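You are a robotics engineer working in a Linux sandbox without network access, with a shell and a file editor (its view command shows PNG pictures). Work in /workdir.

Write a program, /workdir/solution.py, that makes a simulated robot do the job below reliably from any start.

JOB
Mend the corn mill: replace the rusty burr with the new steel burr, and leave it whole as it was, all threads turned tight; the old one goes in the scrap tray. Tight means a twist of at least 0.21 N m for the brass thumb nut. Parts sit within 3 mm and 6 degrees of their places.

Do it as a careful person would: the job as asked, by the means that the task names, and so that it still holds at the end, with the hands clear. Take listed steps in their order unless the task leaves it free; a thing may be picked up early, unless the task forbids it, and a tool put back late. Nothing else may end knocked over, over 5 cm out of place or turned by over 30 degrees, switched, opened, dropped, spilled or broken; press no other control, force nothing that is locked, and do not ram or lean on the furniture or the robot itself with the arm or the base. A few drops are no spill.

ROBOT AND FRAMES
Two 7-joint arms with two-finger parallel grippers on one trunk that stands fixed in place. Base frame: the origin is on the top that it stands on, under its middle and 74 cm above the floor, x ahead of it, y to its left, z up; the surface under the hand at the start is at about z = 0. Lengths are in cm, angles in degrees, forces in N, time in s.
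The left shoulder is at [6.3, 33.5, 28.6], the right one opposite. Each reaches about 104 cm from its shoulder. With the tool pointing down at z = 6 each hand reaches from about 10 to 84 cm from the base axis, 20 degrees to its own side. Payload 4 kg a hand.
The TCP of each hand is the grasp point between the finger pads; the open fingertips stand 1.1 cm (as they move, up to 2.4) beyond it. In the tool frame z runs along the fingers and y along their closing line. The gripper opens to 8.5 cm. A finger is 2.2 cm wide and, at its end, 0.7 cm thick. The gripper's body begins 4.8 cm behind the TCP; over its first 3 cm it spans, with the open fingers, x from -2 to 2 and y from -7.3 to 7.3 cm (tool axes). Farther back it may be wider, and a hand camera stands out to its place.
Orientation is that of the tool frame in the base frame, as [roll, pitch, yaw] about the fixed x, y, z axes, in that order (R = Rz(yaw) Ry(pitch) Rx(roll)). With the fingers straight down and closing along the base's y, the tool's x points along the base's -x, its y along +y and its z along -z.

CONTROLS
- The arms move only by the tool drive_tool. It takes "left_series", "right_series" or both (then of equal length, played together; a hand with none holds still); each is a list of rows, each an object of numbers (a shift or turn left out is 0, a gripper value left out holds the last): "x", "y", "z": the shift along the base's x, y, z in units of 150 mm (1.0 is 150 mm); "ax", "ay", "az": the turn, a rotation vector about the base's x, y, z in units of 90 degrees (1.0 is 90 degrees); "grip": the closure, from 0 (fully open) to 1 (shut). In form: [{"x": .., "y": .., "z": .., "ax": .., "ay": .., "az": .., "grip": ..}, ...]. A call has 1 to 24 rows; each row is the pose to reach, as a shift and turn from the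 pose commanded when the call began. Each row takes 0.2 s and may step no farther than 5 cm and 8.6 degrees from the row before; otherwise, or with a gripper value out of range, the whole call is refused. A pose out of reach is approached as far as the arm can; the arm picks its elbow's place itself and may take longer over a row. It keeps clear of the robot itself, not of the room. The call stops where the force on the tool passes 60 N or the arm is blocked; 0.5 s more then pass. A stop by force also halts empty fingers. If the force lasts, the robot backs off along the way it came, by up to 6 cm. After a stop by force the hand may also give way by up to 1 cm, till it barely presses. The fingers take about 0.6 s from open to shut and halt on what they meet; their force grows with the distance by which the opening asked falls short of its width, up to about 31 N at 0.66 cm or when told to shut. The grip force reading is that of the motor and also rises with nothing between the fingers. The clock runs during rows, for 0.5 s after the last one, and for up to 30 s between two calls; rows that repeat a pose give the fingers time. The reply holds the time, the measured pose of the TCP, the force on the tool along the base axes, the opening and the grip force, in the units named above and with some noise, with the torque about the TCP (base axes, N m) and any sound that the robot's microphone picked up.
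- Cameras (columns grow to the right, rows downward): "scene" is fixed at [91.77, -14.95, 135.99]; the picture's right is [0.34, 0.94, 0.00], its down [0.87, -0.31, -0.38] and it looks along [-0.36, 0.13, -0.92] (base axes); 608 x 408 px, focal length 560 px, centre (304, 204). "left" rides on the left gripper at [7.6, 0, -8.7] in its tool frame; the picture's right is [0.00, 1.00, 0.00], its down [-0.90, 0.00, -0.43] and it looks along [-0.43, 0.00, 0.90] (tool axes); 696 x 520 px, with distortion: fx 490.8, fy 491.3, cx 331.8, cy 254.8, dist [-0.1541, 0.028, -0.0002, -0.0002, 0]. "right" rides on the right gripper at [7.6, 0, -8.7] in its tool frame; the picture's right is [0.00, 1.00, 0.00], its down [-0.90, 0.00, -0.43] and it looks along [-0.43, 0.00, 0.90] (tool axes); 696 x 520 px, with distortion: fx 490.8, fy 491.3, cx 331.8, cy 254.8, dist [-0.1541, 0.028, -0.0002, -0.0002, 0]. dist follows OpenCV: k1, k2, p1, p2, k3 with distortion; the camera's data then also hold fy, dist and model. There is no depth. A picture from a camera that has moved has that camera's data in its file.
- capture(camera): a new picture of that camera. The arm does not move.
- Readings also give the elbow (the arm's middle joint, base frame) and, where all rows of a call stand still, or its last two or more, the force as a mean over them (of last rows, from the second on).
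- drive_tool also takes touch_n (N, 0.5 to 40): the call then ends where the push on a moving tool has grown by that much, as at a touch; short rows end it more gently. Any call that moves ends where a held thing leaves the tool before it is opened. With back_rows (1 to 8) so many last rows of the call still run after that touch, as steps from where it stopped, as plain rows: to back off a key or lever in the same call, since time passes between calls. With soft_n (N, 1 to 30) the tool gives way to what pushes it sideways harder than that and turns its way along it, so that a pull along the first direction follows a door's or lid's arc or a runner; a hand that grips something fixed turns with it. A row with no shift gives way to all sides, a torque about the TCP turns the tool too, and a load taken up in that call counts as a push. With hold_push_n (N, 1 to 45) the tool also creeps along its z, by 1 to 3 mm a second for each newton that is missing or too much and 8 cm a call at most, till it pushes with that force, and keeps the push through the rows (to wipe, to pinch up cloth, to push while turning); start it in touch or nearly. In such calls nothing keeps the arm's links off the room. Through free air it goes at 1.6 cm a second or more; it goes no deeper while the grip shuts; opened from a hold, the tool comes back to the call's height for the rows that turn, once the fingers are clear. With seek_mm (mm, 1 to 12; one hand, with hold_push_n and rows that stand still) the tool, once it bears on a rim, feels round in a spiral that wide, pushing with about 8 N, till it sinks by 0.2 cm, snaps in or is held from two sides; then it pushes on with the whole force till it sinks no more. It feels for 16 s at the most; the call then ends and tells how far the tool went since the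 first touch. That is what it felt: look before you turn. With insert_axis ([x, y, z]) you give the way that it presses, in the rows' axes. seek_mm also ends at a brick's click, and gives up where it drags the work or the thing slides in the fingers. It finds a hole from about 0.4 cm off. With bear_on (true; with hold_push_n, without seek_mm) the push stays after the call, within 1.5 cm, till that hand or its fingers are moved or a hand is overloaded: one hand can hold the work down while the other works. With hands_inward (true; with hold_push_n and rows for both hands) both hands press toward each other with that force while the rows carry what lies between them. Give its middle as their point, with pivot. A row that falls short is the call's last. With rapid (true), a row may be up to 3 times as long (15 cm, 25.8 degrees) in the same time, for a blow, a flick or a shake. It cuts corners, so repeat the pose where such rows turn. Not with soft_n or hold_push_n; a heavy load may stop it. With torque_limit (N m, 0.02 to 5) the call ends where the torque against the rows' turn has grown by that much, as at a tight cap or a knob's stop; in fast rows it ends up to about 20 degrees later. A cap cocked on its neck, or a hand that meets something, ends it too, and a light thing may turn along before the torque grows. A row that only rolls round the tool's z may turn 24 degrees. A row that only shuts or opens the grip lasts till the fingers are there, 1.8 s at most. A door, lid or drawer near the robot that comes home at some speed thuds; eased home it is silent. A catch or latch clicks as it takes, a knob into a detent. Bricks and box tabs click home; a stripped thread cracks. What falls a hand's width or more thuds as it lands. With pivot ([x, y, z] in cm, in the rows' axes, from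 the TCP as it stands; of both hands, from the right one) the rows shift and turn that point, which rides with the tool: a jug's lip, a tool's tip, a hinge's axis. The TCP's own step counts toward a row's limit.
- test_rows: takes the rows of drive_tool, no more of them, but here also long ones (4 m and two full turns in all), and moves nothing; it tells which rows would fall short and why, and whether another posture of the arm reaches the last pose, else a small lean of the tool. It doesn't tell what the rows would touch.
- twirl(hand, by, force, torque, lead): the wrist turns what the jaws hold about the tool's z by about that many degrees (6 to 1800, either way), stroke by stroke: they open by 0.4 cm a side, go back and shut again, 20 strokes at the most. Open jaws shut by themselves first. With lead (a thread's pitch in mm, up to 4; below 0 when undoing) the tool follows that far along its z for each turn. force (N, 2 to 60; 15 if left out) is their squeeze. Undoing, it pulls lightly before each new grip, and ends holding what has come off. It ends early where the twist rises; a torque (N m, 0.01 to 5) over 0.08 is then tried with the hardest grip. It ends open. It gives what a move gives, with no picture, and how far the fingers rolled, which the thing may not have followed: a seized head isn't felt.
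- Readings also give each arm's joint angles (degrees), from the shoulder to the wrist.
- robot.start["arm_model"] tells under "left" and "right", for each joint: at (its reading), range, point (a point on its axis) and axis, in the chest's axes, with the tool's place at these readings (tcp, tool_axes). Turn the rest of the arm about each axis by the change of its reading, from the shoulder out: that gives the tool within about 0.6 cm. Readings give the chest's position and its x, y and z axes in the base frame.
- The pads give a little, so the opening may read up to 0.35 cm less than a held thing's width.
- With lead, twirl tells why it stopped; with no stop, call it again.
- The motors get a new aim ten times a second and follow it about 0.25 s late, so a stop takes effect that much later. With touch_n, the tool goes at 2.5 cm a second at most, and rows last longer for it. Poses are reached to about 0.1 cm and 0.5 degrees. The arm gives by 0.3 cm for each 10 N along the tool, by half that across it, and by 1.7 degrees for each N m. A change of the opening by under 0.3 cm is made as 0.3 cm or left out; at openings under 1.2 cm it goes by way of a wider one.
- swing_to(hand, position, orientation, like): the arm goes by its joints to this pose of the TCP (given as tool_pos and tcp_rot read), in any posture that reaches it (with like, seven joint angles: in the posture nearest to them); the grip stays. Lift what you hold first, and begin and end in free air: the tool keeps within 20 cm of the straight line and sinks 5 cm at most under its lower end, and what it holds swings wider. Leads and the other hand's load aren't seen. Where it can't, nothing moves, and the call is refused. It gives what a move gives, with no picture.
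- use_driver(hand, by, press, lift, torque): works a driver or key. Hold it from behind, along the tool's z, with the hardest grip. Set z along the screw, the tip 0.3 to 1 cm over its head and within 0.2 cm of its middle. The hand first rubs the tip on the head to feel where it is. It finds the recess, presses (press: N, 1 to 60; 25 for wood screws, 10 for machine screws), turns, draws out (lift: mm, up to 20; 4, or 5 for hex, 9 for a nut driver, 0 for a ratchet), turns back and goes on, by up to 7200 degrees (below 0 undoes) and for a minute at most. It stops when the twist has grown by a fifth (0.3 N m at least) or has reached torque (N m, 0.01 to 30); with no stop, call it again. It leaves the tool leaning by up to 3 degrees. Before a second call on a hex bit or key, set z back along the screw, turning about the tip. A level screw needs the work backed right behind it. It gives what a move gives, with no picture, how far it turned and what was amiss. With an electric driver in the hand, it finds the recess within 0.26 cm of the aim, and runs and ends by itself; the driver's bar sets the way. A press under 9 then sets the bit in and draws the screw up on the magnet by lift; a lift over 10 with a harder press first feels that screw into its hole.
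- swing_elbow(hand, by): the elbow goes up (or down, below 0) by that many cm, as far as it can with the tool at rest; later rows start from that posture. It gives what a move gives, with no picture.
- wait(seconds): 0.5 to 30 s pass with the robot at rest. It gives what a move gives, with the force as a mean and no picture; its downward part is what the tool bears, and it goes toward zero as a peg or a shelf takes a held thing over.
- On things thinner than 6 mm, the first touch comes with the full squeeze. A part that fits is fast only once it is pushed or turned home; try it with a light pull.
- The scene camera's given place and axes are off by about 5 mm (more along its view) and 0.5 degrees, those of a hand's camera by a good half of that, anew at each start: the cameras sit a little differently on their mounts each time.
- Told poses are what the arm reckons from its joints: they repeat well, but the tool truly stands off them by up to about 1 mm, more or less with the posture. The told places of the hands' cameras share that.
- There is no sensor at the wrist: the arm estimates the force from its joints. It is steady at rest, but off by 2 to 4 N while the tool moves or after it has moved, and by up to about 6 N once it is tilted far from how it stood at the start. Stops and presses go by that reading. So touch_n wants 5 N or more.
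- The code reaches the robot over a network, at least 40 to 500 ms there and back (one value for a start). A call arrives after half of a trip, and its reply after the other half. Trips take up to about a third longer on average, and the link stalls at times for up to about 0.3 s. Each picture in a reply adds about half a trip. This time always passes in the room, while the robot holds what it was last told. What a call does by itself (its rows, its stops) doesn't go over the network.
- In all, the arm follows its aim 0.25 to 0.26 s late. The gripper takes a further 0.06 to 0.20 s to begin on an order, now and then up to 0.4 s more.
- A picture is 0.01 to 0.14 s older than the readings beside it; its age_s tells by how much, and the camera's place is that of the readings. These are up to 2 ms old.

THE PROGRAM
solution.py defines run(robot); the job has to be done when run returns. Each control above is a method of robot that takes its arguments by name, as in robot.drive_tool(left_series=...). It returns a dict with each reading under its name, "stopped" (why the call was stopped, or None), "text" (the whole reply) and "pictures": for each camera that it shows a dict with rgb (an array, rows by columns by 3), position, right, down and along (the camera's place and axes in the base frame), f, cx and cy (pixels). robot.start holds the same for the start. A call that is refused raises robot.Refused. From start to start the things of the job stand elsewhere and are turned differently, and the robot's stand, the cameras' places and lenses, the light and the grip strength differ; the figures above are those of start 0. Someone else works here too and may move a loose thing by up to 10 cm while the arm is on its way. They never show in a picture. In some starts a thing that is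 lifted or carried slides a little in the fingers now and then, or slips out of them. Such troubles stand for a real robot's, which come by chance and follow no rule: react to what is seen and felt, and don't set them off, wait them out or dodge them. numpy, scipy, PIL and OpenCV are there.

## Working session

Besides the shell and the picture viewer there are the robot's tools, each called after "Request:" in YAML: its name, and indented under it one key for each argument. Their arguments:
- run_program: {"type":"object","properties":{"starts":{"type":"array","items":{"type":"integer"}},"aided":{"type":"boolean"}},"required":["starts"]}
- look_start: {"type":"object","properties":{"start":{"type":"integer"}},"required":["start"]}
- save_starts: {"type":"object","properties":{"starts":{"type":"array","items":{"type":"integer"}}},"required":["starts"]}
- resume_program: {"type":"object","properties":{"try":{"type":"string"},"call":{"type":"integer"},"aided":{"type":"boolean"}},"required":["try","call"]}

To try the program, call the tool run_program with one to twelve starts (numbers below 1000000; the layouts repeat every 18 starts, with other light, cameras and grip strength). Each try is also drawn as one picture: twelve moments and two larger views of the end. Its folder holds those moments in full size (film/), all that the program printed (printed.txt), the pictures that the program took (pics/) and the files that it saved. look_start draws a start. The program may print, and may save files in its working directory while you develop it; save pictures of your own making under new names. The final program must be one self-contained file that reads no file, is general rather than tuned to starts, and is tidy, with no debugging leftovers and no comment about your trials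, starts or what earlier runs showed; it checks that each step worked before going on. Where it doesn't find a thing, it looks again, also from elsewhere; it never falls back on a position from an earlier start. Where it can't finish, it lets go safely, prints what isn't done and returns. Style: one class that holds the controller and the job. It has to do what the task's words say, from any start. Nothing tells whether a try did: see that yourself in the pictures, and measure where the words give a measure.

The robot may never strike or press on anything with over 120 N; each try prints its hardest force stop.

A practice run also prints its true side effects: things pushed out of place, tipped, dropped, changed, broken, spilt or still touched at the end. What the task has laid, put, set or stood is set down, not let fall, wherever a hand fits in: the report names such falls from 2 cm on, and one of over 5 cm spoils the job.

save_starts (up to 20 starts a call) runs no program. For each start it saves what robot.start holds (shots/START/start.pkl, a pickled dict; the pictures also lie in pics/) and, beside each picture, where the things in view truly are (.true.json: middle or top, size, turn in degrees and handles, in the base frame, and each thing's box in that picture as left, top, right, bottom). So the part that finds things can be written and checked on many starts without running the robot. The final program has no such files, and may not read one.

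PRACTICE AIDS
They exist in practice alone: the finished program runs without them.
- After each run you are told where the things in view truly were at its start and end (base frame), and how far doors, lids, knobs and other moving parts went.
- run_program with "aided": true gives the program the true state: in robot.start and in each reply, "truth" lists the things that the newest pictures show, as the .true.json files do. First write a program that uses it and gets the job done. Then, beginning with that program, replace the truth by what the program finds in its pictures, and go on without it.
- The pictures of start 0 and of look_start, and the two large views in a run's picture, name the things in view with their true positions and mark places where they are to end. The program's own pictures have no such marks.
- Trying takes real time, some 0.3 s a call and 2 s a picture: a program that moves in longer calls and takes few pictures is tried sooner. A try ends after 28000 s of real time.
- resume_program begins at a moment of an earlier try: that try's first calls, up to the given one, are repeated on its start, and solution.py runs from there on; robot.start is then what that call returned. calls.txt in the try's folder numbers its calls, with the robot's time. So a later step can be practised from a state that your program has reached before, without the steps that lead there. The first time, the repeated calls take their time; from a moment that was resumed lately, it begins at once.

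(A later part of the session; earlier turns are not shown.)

```bash
cd /workdir && ls . dev runs && wc -l dev/*.py
```

```text
.:
dev
pics
runs
shots
solution.py
start0
view

dev:
base.py
dry.py
e1.py
e2.py
e3.py
e4.py
e5.py
e6.py
e8.py
e9.py
log.py
mont.py
mot.py
proxy.py
start1.pkl
vis.py

runs:
002_start1
003_start1
004_start1
005_start1
006_start1
007_start1
008_start0
008_start10
008_start16
008_start6
009_start0
009_start1
009_start10
009_start11
009_start13
009_start14
009_start16
009_start2
009_start3
009_start5
009_start6
009_start8
  109 dev/base.py
   34 dev/dry.py
   27 dev/e1.py
   12 dev/e2.py
   11 dev/e3.py
    9 dev/e4.py
   29 dev/e5.py
   19 dev/e6.py
    9 dev/e8.py
  227 dev/e9.py
   12 dev/log.py
   11 dev/mont.py
   90 dev/mot.py
   25 dev/proxy.py
   34 dev/vis.py
  658 total
```

```bash
cd /workdir && cat dev/mot.py dev/proxy.py dev/log.py dev/vis.py
```

```text
import numpy as np
import cv2
from scipy.spatial.transform import Rotation

def unit(az):
    return np.array([np.cos(np.radians(az)), np.sin(np.radians(az)), 0.0])
def wrap(a, period=360.0):
    return (a + period / 2) % period - period / 2
def bearing(v):
    return np.degrees(np.arctan2(v[1], v[0]))
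def tool_axes(pose):
    return Rotation.from_euler('xyz', [180 + pose[5], -pose[4], pose[3]], degrees=True).as_matrix()
def mk(p, az, tilt=0.0, roll=0.0):
    return np.array([p[0], p[1], p[2], az, tilt, roll], float)

class Mot:
    def __init__(self, robot):
        self.robot = robot; self.reply = robot.start; self.hand = 'right'; self.T = {}
        self.note(robot.start)
    def note(self, rep):
        for t in rep.get('truth', []) or []:
            self.T[t['name']] = t
    def read(self, key): return self.reply[f'{self.hand}_{key}']
    def call(self, name, **k):
        rep = getattr(self.robot, name)(**k); self.note(rep)
        if 't' in rep: self.reply = rep
        return rep
    def measured(self):
        r, p, y = Rotation.from_euler('xyz', self.read('tcp_rot'), degrees=True).as_euler('xyz', degrees=True)
        return mk(self.read('tool_pos'), self.aim[3] + wrap(y - self.aim[3]), -p, wrap(r - 180))
    def sync(self, az):
        self.aim = mk((0, 0, 0), az); self.aim = self.measured()
    def show(self, tag='', *names):
        r = self.reply; h = self.hand
        s = f"{tag:10s} t{r['t']:.1f} {np.round(self.measured(), 2).tolist()} F{r[h+'_force']} Mz{r[h+'_moment'][2]} w{r[h+'_gripper_width']} g{r[h+'_grasp_force']} J{[round(j) for j in r[h+'_joint angles']]} {(r['stopped'] or '')[:70]}"
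        extra = r['text'][r['text'].index('chest axes'):].split('\n')[1:]
        print(s, [e for e in extra if not e.startswith('stopped')] or '')
        for n in names:
            for k, v in self.T.items():
                if n in k and 'centre' in v: print('      TRUE', k, v['centre'], 'yaw', v['yaw'], 'tilt', v['tilt'], v['foot_top_z'])
    def rows(self, poses):
        R0 = tool_axes(self.aim); out = []
        for q in poses:
            if np.allclose(q[4:], self.aim[4:]): turn = np.array([0, 0, q[3] - self.aim[3]])
            else: turn = Rotation.from_matrix(tool_axes(q) @ R0.T).as_rotvec(degrees=True)
            out.append(dict(zip(('x', 'y', 'z', 'ax', 'ay', 'az'), map(float, np.r_[(q[:3] - self.aim[:3]) / 15, turn / 90]))))
        return out
    def go(self, *way, step=4.5, turn=8.0, grip=None, rest=0, **k):
        poses = []; a = self.aim
        for b in way:
            b = np.array(b, float)
            n = int(max(1, np.ceil(np.linalg.norm(b[:3] - a[:3]) / step - 1e-6), np.ceil(np.linalg.norm(b[3:] - a[3:]) / turn - 1e-6)))
            poses += [a + (b - a) * i / n for i in range(1, n + 1)]; a = b
        poses += [a] * rest
        while poses:
            n = min(24, len(poses))
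            while n > 1 and not np.allclose(poses[n - 1][4:], self.aim[4:]) and abs(poses[n - 1][3] - self.aim[3]) > 110: n -= 1
            part, poses = poses[:n], poses[n:]
            rows = self.rows(part)
            if grip is not None:
                for r in rows: r['grip'] = float(np.clip(1 - grip / 8.53, 0, 1))
            rep = self.call('drive_tool', **{self.hand + '_series': rows}, **k)
            if rep['stopped']:
                a = self.aim; m = self.measured(); d = part[-1] - a; w = np.array([1, 1, 1, .01, .01, .01])
                self.aim = a + d * np.clip(((m - a) * d * w).sum() / max((d * d * w).sum(), 1e-9), 0, 1)
                return False
            self.aim = part[-1]
            if np.linalg.norm(self.measured()[:3] - self.aim[:3]) > 0.6 and not set(k) & {'hold_push_n', 'soft_n'}:
                self.show('SHORT'); self.aim = self.measured(); return False
        return True
    def up(self, dz, daz=0): return self.aim + [0, 0, dz, daz, 0, 0]
    def jaws(self, w):
        return self.call('drive_tool', **{self.hand + '_series': [dict(grip=float(np.clip(1 - w / 8.53, 0, 1)))]})
    def cap(self, tag, cam=None):
        self.robot.tag = tag; return self.call('capture', camera=cam or self.hand)
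    def out(self, p): return bearing(np.array(p[:2]) - self.shoulder[:2])
    def setup(self, hand, M):
        self.hand = hand; side = 1 if hand == 'left' else -1; other = 'left' if side < 0 else 'right'
        self.shoulder = np.array([6.3, 33.5 * side, 28.6])
        rows = {}
        for h, target in ((other, np.array([36, -46 * side, 52.])), (hand, np.r_[self.reply[hand + '_tool_pos'][:2], 46.])):
            d = target - self.reply[h + '_tool_pos']; rows[h] = d
        n = int(np.ceil(max(np.linalg.norm(d) for d in rows.values()) / 4.8))
        self.call('drive_tool', **{h + '_series': [dict(zip('xyz', map(float, d * i / n / 15))) for i in range(1, n + 1)] for h, d in rows.items()})
        print('parked', self.reply[other + '_tool_pos'], self.reply[other + '_joint angles'], self.reply['t'])
    def swing(self, pose, like=None):
        az = self.out(pose); side = 1 if self.hand == 'left' else -1
        like = like or [-side * az, 15, 0, 80, 0, 70, 0]
        self.call('swing_to', hand=self.hand, position=[float(v) for v in pose[:3]], orientation=[float(wrap(180 + pose[5])), float(-pose[4]), float(wrap(pose[3]))], like=[float(v) for v in like])
        self.aim = np.array(pose, float)


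class _Log:
    """development only: records replies and pictures"""
    def __init__(self, robot):
        import pickle, time
        self._r, self._p, self._t = robot, pickle, time
        self.Refused, self.start, self._n, self._f = robot.Refused, robot.start, 0, open('log.pkl', 'wb')
        self.tag = ''
        self._rec('start', {}, robot.start)
    def _rec(self, name, k, rep):
        pics = {}
        for c, p in rep.get('pictures', {}).items():
            pics[c] = dict(p, rgb=cv2.imencode('.png', np.ascontiguousarray(p['rgb']), [cv2.IMWRITE_PNG_COMPRESSION, 1])[1].tobytes())
        self._p.dump(dict(n=self._n, name=name, args=k, tag=self.tag, cpu=self._t.process_time(), wall=self._t.time(), rep=dict(rep, pictures=pics)), self._f); self._f.flush()
    def __getattr__(self, name):
        def f(**k):
            try:
                rep = getattr(self._r, name)(**k)
            except self.Refused as e:
                self._rec(name, k, dict(refused=str(e))); raise
            if name != 'test_rows': self._n += 1
            self._rec(name, k, rep); self.tag = ''
            return rep
        return f
import pickle, cv2, numpy as np, glob
def readlog(run):
    f=open(glob.glob(f'/workdir/runs/{run}*/log.pkl')[0],'rb'); out=[]
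    while True:
        try: e=pickle.load(f)
        except Exception: break
        out.append(e)
    return out
def pic(e,cam=None):
    P=e['rep']['pictures']; p=P[cam] if cam else list(P.values())[0]
    return dict(p,rgb=cv2.imdecode(np.frombuffer(p['rgb'],np.uint8),1))
def tagged(run): return {e['tag']:e for e in readlog(run) if e['tag']}
import numpy as np, cv2, pickle, json
from scipy.spatial.transform import Rotation as Rot
class Cam:
    def __init__(s,p,corr=None):
        s.img=np.array(p['rgb']); s.pos=np.array(p['position'],float)
        s.R=Rot.from_matrix(np.array([p['right'],p['down'],p['along']]).T).as_matrix()
        if corr is not None:
            s.pos=s.pos+s.R@corr[:3]; s.R=s.R@Rot.from_rotvec(corr[3:6]).as_matrix()
        s.K=np.array([[p['f'],0,p['cx']],[0,p.get('fy',p['f']),p['cy']],[0,0,1.]]); s.d=np.array(p.get('dist',np.zeros(5)),float)
    def proj(s,P):
        c=(np.asarray(P,float)-s.pos)@s.R; x=c[...,0]/c[...,2]; y=c[...,1]/c[...,2]; r=x*x+y*y; k1,k2,p1,p2,k3=s.d
        g=1+k1*r+k2*r*r+k3*r**3
        return np.stack([s.K[0,0]*(x*g+2*p1*x*y+p2*(r+2*x*x))+s.K[0,2], s.K[1,1]*(y*g+p1*(r+2*y*y)+2*p2*x*y)+s.K[1,2]],-1)
    def ray(s,uv):
        uv=np.asarray(uv,float); n=cv2.undistortPointsIter(uv.reshape(-1,1,2),s.K,s.d,None,None,(3,30,1e-9)).reshape(-1,2)
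        return (np.c_[n,np.ones(len(n))]@s.R.T).reshape(uv.shape[:-1]+(3,))
    def plane(s,o,a,b,ra,rb,res):
        A,B=np.meshgrid(np.arange(ra[0],ra[1],res),np.arange(rb[0],rb[1],res))
        uv=s.proj(np.array(o)+A[...,None]*a+B[...,None]*b).astype(np.float32)
        return cv2.remap(s.img,uv[...,0],uv[...,1],cv2.INTER_CUBIC)
def load(f): return pickle.load(open(f,'rb'))
def grid(im,ra,rb,res,step=1,lab=2):
    im=np.ascontiguousarray(im); o=im.copy()
    for v in np.arange(np.ceil(ra[0]),ra[1],step):
        x=int(round((v-ra[0])/res)); cv2.line(o,(x,0),(x,im.shape[0]),(0,255,0) if v%5 else (255,0,0),1)
    for v in np.arange(np.ceil(rb[0]),rb[1],step):
        y=int(round((v-rb[0])/res)); cv2.line(o,(0,y),(im.shape[1],y),(0,255,0) if v%5 else (255,0,0),1)
    o=cv2.addWeighted(o,0.35,im,0.65,0)
    for v in np.arange(np.ceil(ra[0]),ra[1],1):
        if v%lab==0: cv2.putText(o,f'{v:.0f}',(int((v-ra[0])/res),12),0,0.45,(255,255,0),1)
    for v in np.arange(np.ceil(rb[0]),rb[1],1):
        if v%lab==0: cv2.putText(o,f'{v:.0f}',(0,int((v-rb[0])/res)),0,0.45,(255,255,0),1)
    return o
def save(f,im): cv2.imwrite(f,np.ascontiguousarray(im[:,:,::-1]))
```

```bash
cd /workdir && cat dev/e9.py
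```

```text
LEAN = 42.0
def hand_spheres(w):
    s = [(0, 0, -7, 2.3), (0, 0, -12, 4.2), (-4.3, 0, -10, 2.8), (8.1, 0, -9.8, 2.7), (0, 0, -18, 4.8), (0, 0, -24, 4.8), (0, 0, -31, 5.5)]
    for k in (-1, 1):
        s += [(0, k * (w / 2 + 0.2), 1.2, 1.2), (0, k * (w / 2 + 0.7), -0.6, 1.4), (0, k * (w / 2 + 1.6), -2.6, 1.8),
              (0, k * (w / 4 + 3.4), -5.5, 2.0), (0, k * 3, -7, 2.3), (6, k * 2.4, -15.3, 2.7)]
    return np.array(s, float)
def placed(sph, pose):
    return np.c_[sph[:, :3] @ tool_axes(pose).T + pose[:3], sph[:, 3]]
def gap(sph, posts):
    dr = np.hypot(sph[:, None, 0] - posts[:, 0], sph[:, None, 1] - posts[:, 1]) - posts[:, 2]
    dz = sph[:, None, 2] - posts[:, 3]
    return (np.where((dr > 0) & (dz > 0), np.hypot(dr, dz), np.maximum(dr, dz)) - sph[:, None, 3]).min()
def part_posts(name, p, yaw):
    u, v = unit(yaw), unit(yaw + 90)
    loc = {'nut': [(0, 0, 1.6, 1.8)], 'burr': [(0, 0, 2.8, 2.2)], 'old': [(0, 0, 2.8, 2.2)], 'hopper': [(0, 0, 6.2, 5.3), (0, 0, 1.4, 7.7)],
           'crank': [(0, 0, 1.4, 1.6)] + [(x, 0, 1.0, 1.0) for x in (2.5, 4.2, 6, 7.7)] + [(10, 0, 1.4, 5.4)],
           'tray': [(x, y, 2.7, 2.5) for x in (-4.3, -1.4, 1.4, 4.3) for y in (-3.3, 0, 3.3)],
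           'mill': [(0, 0, 5.6, 7), (0, 0, 0.8, 17.5), (0, -7, 2.2, 4.5)] + [(x, y, 2.4, 1.3) for x in (-4.5, -1.5, 1.5, 4.5) for y in (-4.5, 4.5)] + [(x, 0, 2.4, 1.3) for x in (-4.5, 4.5)]}[name]
    return [[*(p[:2] + x * u[:2] + y * v[:2]), r, p[2] + h] for x, y, r, h in loc]
LOADS = {'nut': [(0, 0, 1.0, 1.6)], 'burr': [(x, y, 1.1, 1.5) for x, y in ((1.6, 0), (-1.6, 0), (0, 1.6), (0, -1.6))],
         'hopper': [(4.5 * np.cos(a), 4.5 * np.sin(a), 4, 2) for a in np.arange(8) * np.pi / 4] + [(2.5 * np.cos(a), 2.5 * np.sin(a), 1.3, 1.5) for a in np.arange(6) * np.pi / 3],
         'crank': [(x, 0, 0.9, 1.4) for x in (0, 2.5, 5, 7.5, 10)] + [(10, 0, 4, 1.5)]}
LOADS['old'] = LOADS['burr']
NAMES = {'nut': 'brass thumb nut', 'crank': 'mill crank', 'hopper': 'mill hopper', 'old': 'rusty burr', 'burr': 'steel burr'}
SEAT = {'nut': 15.6, 'crank': 14.0, 'hopper': 6.2, 'old': 6.2, 'burr': 6.2}
OPEN = {'nut': 4.3, 'crank': 3.2, 'hopper': 4.0, 'old': 6.7, 'burr': 6.7}
def grasp_pose(name, p, az):
    f = unit(az)
    if name == 'nut': return mk(p + [0, 0, 2.9], az)
    if name == 'crank': return mk(p - 2.8 * f + [0, 0, 2.55], az)
    if name == 'hopper': return mk(p + [0, 0, 7.8], az)
    return mk(p - 0.5 * f + [0, 0, 3.05], az, LEAN)

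class Job(Mot):
    def true(self, name):
        t = self.T[NAMES[name]]; c = np.array(t['centre'], float); yaw = t['yaw']
        if name == 'crank':
            s = np.radians(t['tilt']); c = c - (4.9 * np.cos(s) + 2.7 * np.sin(s)) * unit(yaw) - [0, 0, 2.7 * np.cos(s) - 4.9 * np.sin(s)]
        else: c[2] -= {'nut': 0.9, 'hopper': 3.85}.get(name, 1.1)
        return c, yaw
    def posts(self, skip=()):
        P = list(self.fixed)
        for n, (p, yaw) in self.at.items():
            if n not in skip: P += part_posts(n, p, yaw)
        return np.array(P)
    def strain(self, pose):
        R = tool_axes(pose); w = pose[:3] - 31 * R[:, 2] - self.shoulder; d = np.linalg.norm(w)
        if not 25.5 < d < 72: return 1e3
        o = unit(bearing(w)); z = R[:, 2]; UP = np.array([0, 0, 1.])
        pitch = np.arcsin(w[2] / d) - np.arccos((d * d + 31.4 ** 2 - 42.1 ** 2) / (2 * d * 31.4))
        f = o * np.cos(pitch) + UP * np.sin(pitch); n = UP * np.cos(pitch) - o * np.sin(pitch)
        bend = np.degrees(np.arccos(np.clip(z @ f, -1, 1))); back = np.degrees(np.arcsin(np.clip(z @ n, -1, 1)))
        rel = abs(wrap(pose[3] - bearing(w)))
        return (max(0, 33 - d) / 3) ** 2 + (max(0, d - 64) / 4) ** 2 + (max(0, bend - 90) / 10) ** 2 + (max(0, back + 8) / 15) ** 2 + (max(0, rel - 110) / 40) ** 2
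    def unwind(self, pose, lim=185):
        pose = np.array(pose, float); o = self.out(pose)
        c = [a for a in o + wrap(pose[3] - o) + np.array([0, -360, 360]) if abs(a - o) <= lim]
        pose[3] = min(c, key=lambda a: abs(a - self.aim[3])); return pose
    def spheres(self, w):
        s = hand_spheres(w)
        return s if self.held is None else np.r_[s, self.load]
    def route(self, goal, start=None, margin=1.2):
        a = self.aim if start is None else start; P = self.posts(); P = P[P[:, 3] < 40]; S = self.spheres(self.read('gripper_width'))
        n = int(max(2, np.linalg.norm((goal - a)[:2]) / 1.5, np.linalg.norm((goal - a)[3:]) / 8))
        way = a + (goal - a) * np.linspace(0, 1, n + 1)[:, None]
        for q in way:
            s = placed(S, q); dr = np.maximum(np.hypot(s[:, None, 0] - P[:, 0], s[:, None, 1] - P[:, 1]) - P[:, 2], 0); r = s[:, None, 3] + margin
            lift = np.where(dr < r, P[:, 3] + np.sqrt(np.maximum(r * r - dr * dr, 0)) - s[:, None, 2], 0).max()
            q[2] += max(lift, 0)
        hull = [0]
        while hull[-1] < n:
            i = hull[-1]; sl = (way[i + 1:, 2] - way[i, 2]) / np.arange(1, n - i + 1)
            hull.append(i + 1 + int(np.flatnonzero(sl >= sl.max() - 1e-6)[-1]))
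        pts = [way[i] for i in hull]
        if pts[0][2] - a[2] < 0.05: pts = pts[1:]
        if pts[-1][2] - goal[2] > 0.05: pts.append(goal)
        return pts
    def passable(self, way):
        rep = self.robot.test_rows(**{self.hand + '_series': self.rows(way)})
        bad = rep.get(self.hand + ' hand would fall short')
        if bad: print('   test:', np.round(way[-1], 0).tolist(), bad[:150])
        return not bad
    def travel(self, goal, grip=None):
        goal = self.unwind(goal)
        if not self.go(*self.route(goal), grip=grip):
            self.show('travel failed'); raise RuntimeError('travel')
    def best_az(self, name, p, choices, w, extra=lambda az: 0, skip=()):
        P = self.posts(skip=(name,) + tuple(skip)); S = hand_spheres(w); C = []
        for az in choices:
            g = self.unwind(grasp_pose(name, p, az)); c = gap(placed(S, g), P)
            C.append((self.strain(g) + self.strain(g + [0, 0, 10, 0, 0, 0]) + 3 * max(0, 2 - c) ** 2 + abs(g[3] - self.aim[3]) / 150 + extra(az), c, g))
        C.sort(key=lambda c: c[0])
        for cost, c, g in C[:6]:
            if self.passable(self.route(g + [0, 0, 10, 0, 0, 0]) + [g]):
                print('   az', name, round(g[3]), 'rel', round(g[3] - self.out(g)), 'cost', round(cost, 2), 'gap', round(c, 1)); return g
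        raise RuntimeError('no azimuth')
    def choose_spots(self):
        M, yaw = self.M, self.yaw; u, v = unit(yaw), unit(yaw + 90); self.spot = {}; extra = []
        G = [M + a * u + b * v for a in np.arange(-26, 34, 2.) for b in np.arange(-10, 30, 2.)]
        for name in ('hopper', 'crank', 'nut'):
            P = np.array(list(self.posts()) + extra); best = None; B = self.at['burr'][0]
            for p in G:
                for az in ([yaw + 180 + k for k in range(-90, 91, 30)] if name == 'crank' else [self.out(p)]):
                    own = np.array(part_posts(name, p, az + 180))
                    c = (np.hypot(own[:, None, 0] - P[:, 0], own[:, None, 1] - P[:, 1]) - own[:, None, 2] - np.where(P[:, 3] > 30, P[:, 2] + 2, P[:, 2])).min()
                    edge = ((own[:, :2] - M[:2]) @ v[:2] - own[:, 2]).min() + 14
                    if c < 1.0 or edge < 1.5: continue
                    nb = (np.hypot(*(own[:, :2] - B[:2]).T) - own[:, 2]).min() - 2.8
                    cost = np.linalg.norm(p - M) / 10 + 0.4 * max(0, 4.5 - c) ** 2 + 0.1 * max(0, 8 - edge) ** 2 + 0.05 * max(0, 9 - nb) ** 2
                    if best and cost > best[0]: continue
                    g = grasp_pose(name, p, az); cost += self.strain(g) + 2 * max(0, 2 - gap(placed(hand_spheres(OPEN[name]), g), P)) ** 2
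                    if name == 'crank': cost += abs(az - yaw - 180) / 150
                    if best is None or cost < best[0]: best = (cost, p, az, own)
            self.spot[name] = best[1:3]; extra += best[3].tolist(); print('spot', name, np.round(best[1], 1), round(best[2]), round(best[0], 2))
    def take(self, name):
        p, yaw = self.at.pop(name); R = tool_axes(self.aim); self.held = name
        L = np.array(LOADS[name], float); w = p + L[:, :1] * unit(yaw) + L[:, 1:2] * unit(yaw + 90) + L[:, 2:3] * [0, 0, 1]
        self.load = np.c_[(w - self.aim[:3]) @ R, L[:, 3]]; self.off = (p - self.aim[:3]) @ R; self.dyaw = yaw - self.aim[3]
    def check(self, tag):
        self.show(tag, NAMES[self.held])
        if self.read('gripper_width') < 0.8: self.cap('lost'); self.cap('lost_scene', 'scene'); self.show('LOST', NAMES[self.held]); raise RuntimeError('lost')
    def pick(self, name, g, tag):
        self.go(g + [0, 0, 2, 0, 0, 0], grip=OPEN[name]); self.go(g, step=1.0, touch_n=12); self.show('at ' + name, NAMES[name])
        self.jaws(0); self.take(name); self.cap(tag + '_grip'); self.check('gripped')
    def holding(self, p, az):
        q = self.aim.copy(); q[3] = az; q[:3] = p - tool_axes(q) @ self.off; return q
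    def set_down(self, name, p, az, tag):
        g = self.unwind(self.holding(p, az)); self.travel(g + [0, 0, 3.5 if name == 'old' else 1.5, 0, 0, 0]); self.cap(tag + '_over'); self.check('over spot')
        self.go(g - [0, 0, 0.6, 0, 0, 0], step=0.5, touch_n=6); self.check('down')
        self.jaws(OPEN[name]); self.held = None; self.at[name] = (p, self.aim[3] + self.dyaw)
        self.go(self.up(7)); self.cap(tag + '_left'); self.show('left', NAMES[name])
    def lift_off(self, name):
        self.go(self.up(19.0 - SEAT[name]), step=1.5); self.cap(name + '_lifted'); self.check('lifted')
    def fetch(self, name, choices=None):
        p, yaw = self.at[name]
        g = self.best_az(name, p, choices(yaw), OPEN[name] + 0.6)
        self.travel(g + [0, 0, 7, 0, 0, 0], grip=OPEN[name] + 1); self.cap(name + '_look'); p2, yaw2 = self.true(name); p2[2] = 0
        self.show('look', NAMES[name])
        if np.linalg.norm(p2 - p) > 1.0:
            print('MOVED', name, p, p2); self.at[name] = (p2, yaw2); return self.fetch(name, choices)
        self.at[name] = (p2, yaw2); g = self.unwind(grasp_pose(name, p2, yaw2 + 180 if name == 'crank' else g[3]))
        if name == 'crank': g[2] = 2.6
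        self.pick(name, g, name + '_fetch')
    def over_spindle(self, name, period, az0):
        def goal(z):
            p, yaw = self.true(name); m = self.measured(); R = tool_axes(m); self.off = (p - m[:3]) @ R; self.dyaw = yaw - m[3]
            az = az0 + (wrap(self.yaw - self.dyaw - az0, period) if period else 0)
            return self.unwind(self.holding(self.M + [0, 0, z], az))
        self.travel(goal(18.8)); self.cap(name + '_hover'); self.check('hover')
        g = goal(18.0)
        if name == 'crank': g[4] -= 0
        self.go(g, step=1); self.cap(name + '_hover2'); self.check('hover2')
    def bottom(self): m = self.measured(); return (m[:3] + tool_axes(m) @ self.off)[2]
    def insert(self, name, seat):
        for k in range(5):
            self.go(self.up(seat - 0.4 - self.bottom()), step=0.6, touch_n=8); self.check(f'down {self.bottom():.2f}')
            if self.bottom() < seat + 0.2: break
            self.cap(f'{name}_stuck{k}')
            self.go(self.aim, rest=3, hold_push_n=10, seek_mm=2.5, insert_axis=[0, 0, -1]); self.sync(self.aim[3]); self.check(f'seek {self.bottom():.2f}')
            if self.bottom() < seat + 0.2: break
        self.cap(name + '_seated')
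    def release(self, name):
        self.jaws(OPEN[name]); self.held = None; self.at[name] = (self.M + [0, 0, SEAT[name]], self.yaw)
        self.go(self.up(7)); self.cap(name + '_done'); self.show('released', NAMES[name])
    def run(self):
        T = self.T; self.M = M = np.array(T['mill hopper']['centre']) * [1, 1, 0]; self.yaw = yaw = T['mill hopper']['yaw']; self.held = None
        self.setup('left' if yaw > 80 else 'right', M)
        c = M + 8 * unit(yaw); self.swing(mk(c + [0, 0, 46], self.out(c), 25)); self.cap('survey')
        self.fixed = [[6, 33, 7, 99], [6, -33, 7, 99], [-1, 0, 4, 99], [2, 0, 7, 15]] + part_posts('mill', M, yaw)
        L = T['leaflet']; c = np.array(L['centre']); u, v = unit(L['yaw']), unit(L['yaw'] + 90)
        self.fixed += [[*(c + a * u + (b - 9.65 + 1.5) * v)[:2], 1.8, min(26.5, 2 * b + 4)] for a in np.arange(-20, 21, 2.5) for b in np.arange(0, 17, 2.5)]
        self.at = {n: (M + [0, 0, SEAT[n]], yaw) for n in ('nut', 'crank', 'hopper', 'old')}; self.at['burr'] = self.true('burr')
        self.at['tray'] = (np.array(T['scrap']['top']) * [1, 1, 0], T['scrap']['yaw'])
        self.choose_spots()
        o = self.out(M)
        for tag, p in [('cal0', mk(M + [0, 0, 27], o)), ('cal1', mk(M + [0, 0, 24], o - 75)), ('cal2', mk(M + [0, 0, 23], o - 150))]:
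            self.go(p, grip=4.3 if tag == 'cal2' else None); self.cap(tag)
        self.go(grasp_pose('nut', M + [0, 0, 15.6], o - 150), step=1.5); self.show('at nut')
        turned = 0
        while True:
            self.jaws(0)
            if turned == 0: self.cap('nut_first')
            self.go(self.up(0.1, 300), turn=20); turned += 300; self.show(f'turned {turned}', 'nut')
            if turned >= 2300:
                if self.go(self.up(0.7), step=0.25, touch_n=7): break
                self.go(self.up(-0.1))
            if turned > 3400: raise RuntimeError('nut')
            self.jaws(3.9); self.go(self.up(0, -300), turn=24); self.show('back')
        self.at['nut'] = (self.aim[:3] - [0, 0, 2.9], 0); self.take('nut'); self.go(self.up(2)); self.cap('nut_lifted'); self.check('lifted')
        p = self.spot['nut'][0]; g = self.best_az('nut', p, np.arange(0, 360, 15), 4.5); self.set_down('nut', p, g[3], 'nut_park')
        # crank
        g = self.unwind(grasp_pose('crank', M + [0, 0, 13.85], yaw + 180)); print(self.passable(self.route(g + [0, 0, 7, 0, 0, 0]) + [g]))
        self.travel(g + [0, 0, 7, 0, 0, 0], grip=4); self.cap('crank_pre'); self.pick('crank', g, 'crank_off'); self.lift_off('crank')
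        self.set_down('crank', *self.spot['crank'], 'crank_park')
        # hopper
        g = self.best_az('hopper', M + [0, 0, 6.2], np.arange(0, 360, 15), 4, skip=('old',))
        self.travel(g + [0, 0, 8, 0, 0, 0], grip=4); self.cap('hopper_pre'); self.pick('hopper', g, 'hopper_off'); self.lift_off('hopper')
        p = self.spot['hopper'][0]; g = self.best_az('hopper', p, np.arange(0, 360, 15), 4.5); self.set_down('hopper', p, g[3], 'hopper_park')
        # old burr
        fixed = self.fixed; self.fixed = [f for f in fixed if np.hypot(f[0] - M[0], f[1] - M[1]) > 0.1]
        g = self.best_az('old', M + [0, 0, 6.2], np.arange(0, 360, 10), 6.7); self.fixed = fixed; burr_az = g[3]
        self.travel(g + [0, 0, 12, 0, 0, 0], grip=6.7); self.cap('old_pre'); self.pick('old', g, 'old_off'); self.lift_off('old')
        p = np.array(T['scrap']['top'], float); self.at['tray'] = (p * [1, 1, 0], T['scrap']['yaw'])
        g = self.best_az('old', p, np.arange(0, 360, 10), 6.7, skip=('tray',)); self.set_down('old', p, g[3], 'old_tray')
        # new burr
        self.fetch('burr', lambda y: np.arange(0, 360, 10)); self.over_spindle('burr', 60, burr_az); self.insert('burr', 6.2); self.release('burr')
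        self.fetch('hopper', lambda y: np.arange(0, 360, 15)); self.over_spindle('hopper', 120, self.out(M)); self.insert('hopper', 6.2); self.release('hopper')
        self.fetch('crank', lambda y: [y + 180]); self.over_spindle('crank', 360, yaw + 180); self.insert('crank', 13.9); self.release('crank')
        self.fetch('nut', lambda y: np.arange(0, 360, 15)); self.over_spindle('nut', 0, o + 150); self.insert('nut', 16.35)
        for k in range(6):
            ok = self.go(self.up(-0.1, -300), turn=20, torque_limit=0.2); self.show(f'in {k}', 'nut')
            self.jaws(3.9)
            self.go(mk(self.aim, o + (150 if k < 5 else 60)), turn=24)
            if not ok: break
            if k < 5: self.jaws(0)
        self.cap('nut_snug')
        for k in range(3):
            r = self.call('twirl', hand=self.hand, by=720, force=20, torque=0.3, lead=1.25); self.sync(self.aim[3]); self.show('twirl', 'nut', 'crank'); print(r['stopped'])
            if r['stopped']: break
        self.go(self.up(7)); self.cap('end'); self.show('end', 'nut', 'crank', 'hopper', 'burr')

def run(robot):
    J = Job(_Log(robot))
    try: J.run()
    except RuntimeError as e: print('FAILED', e)
```

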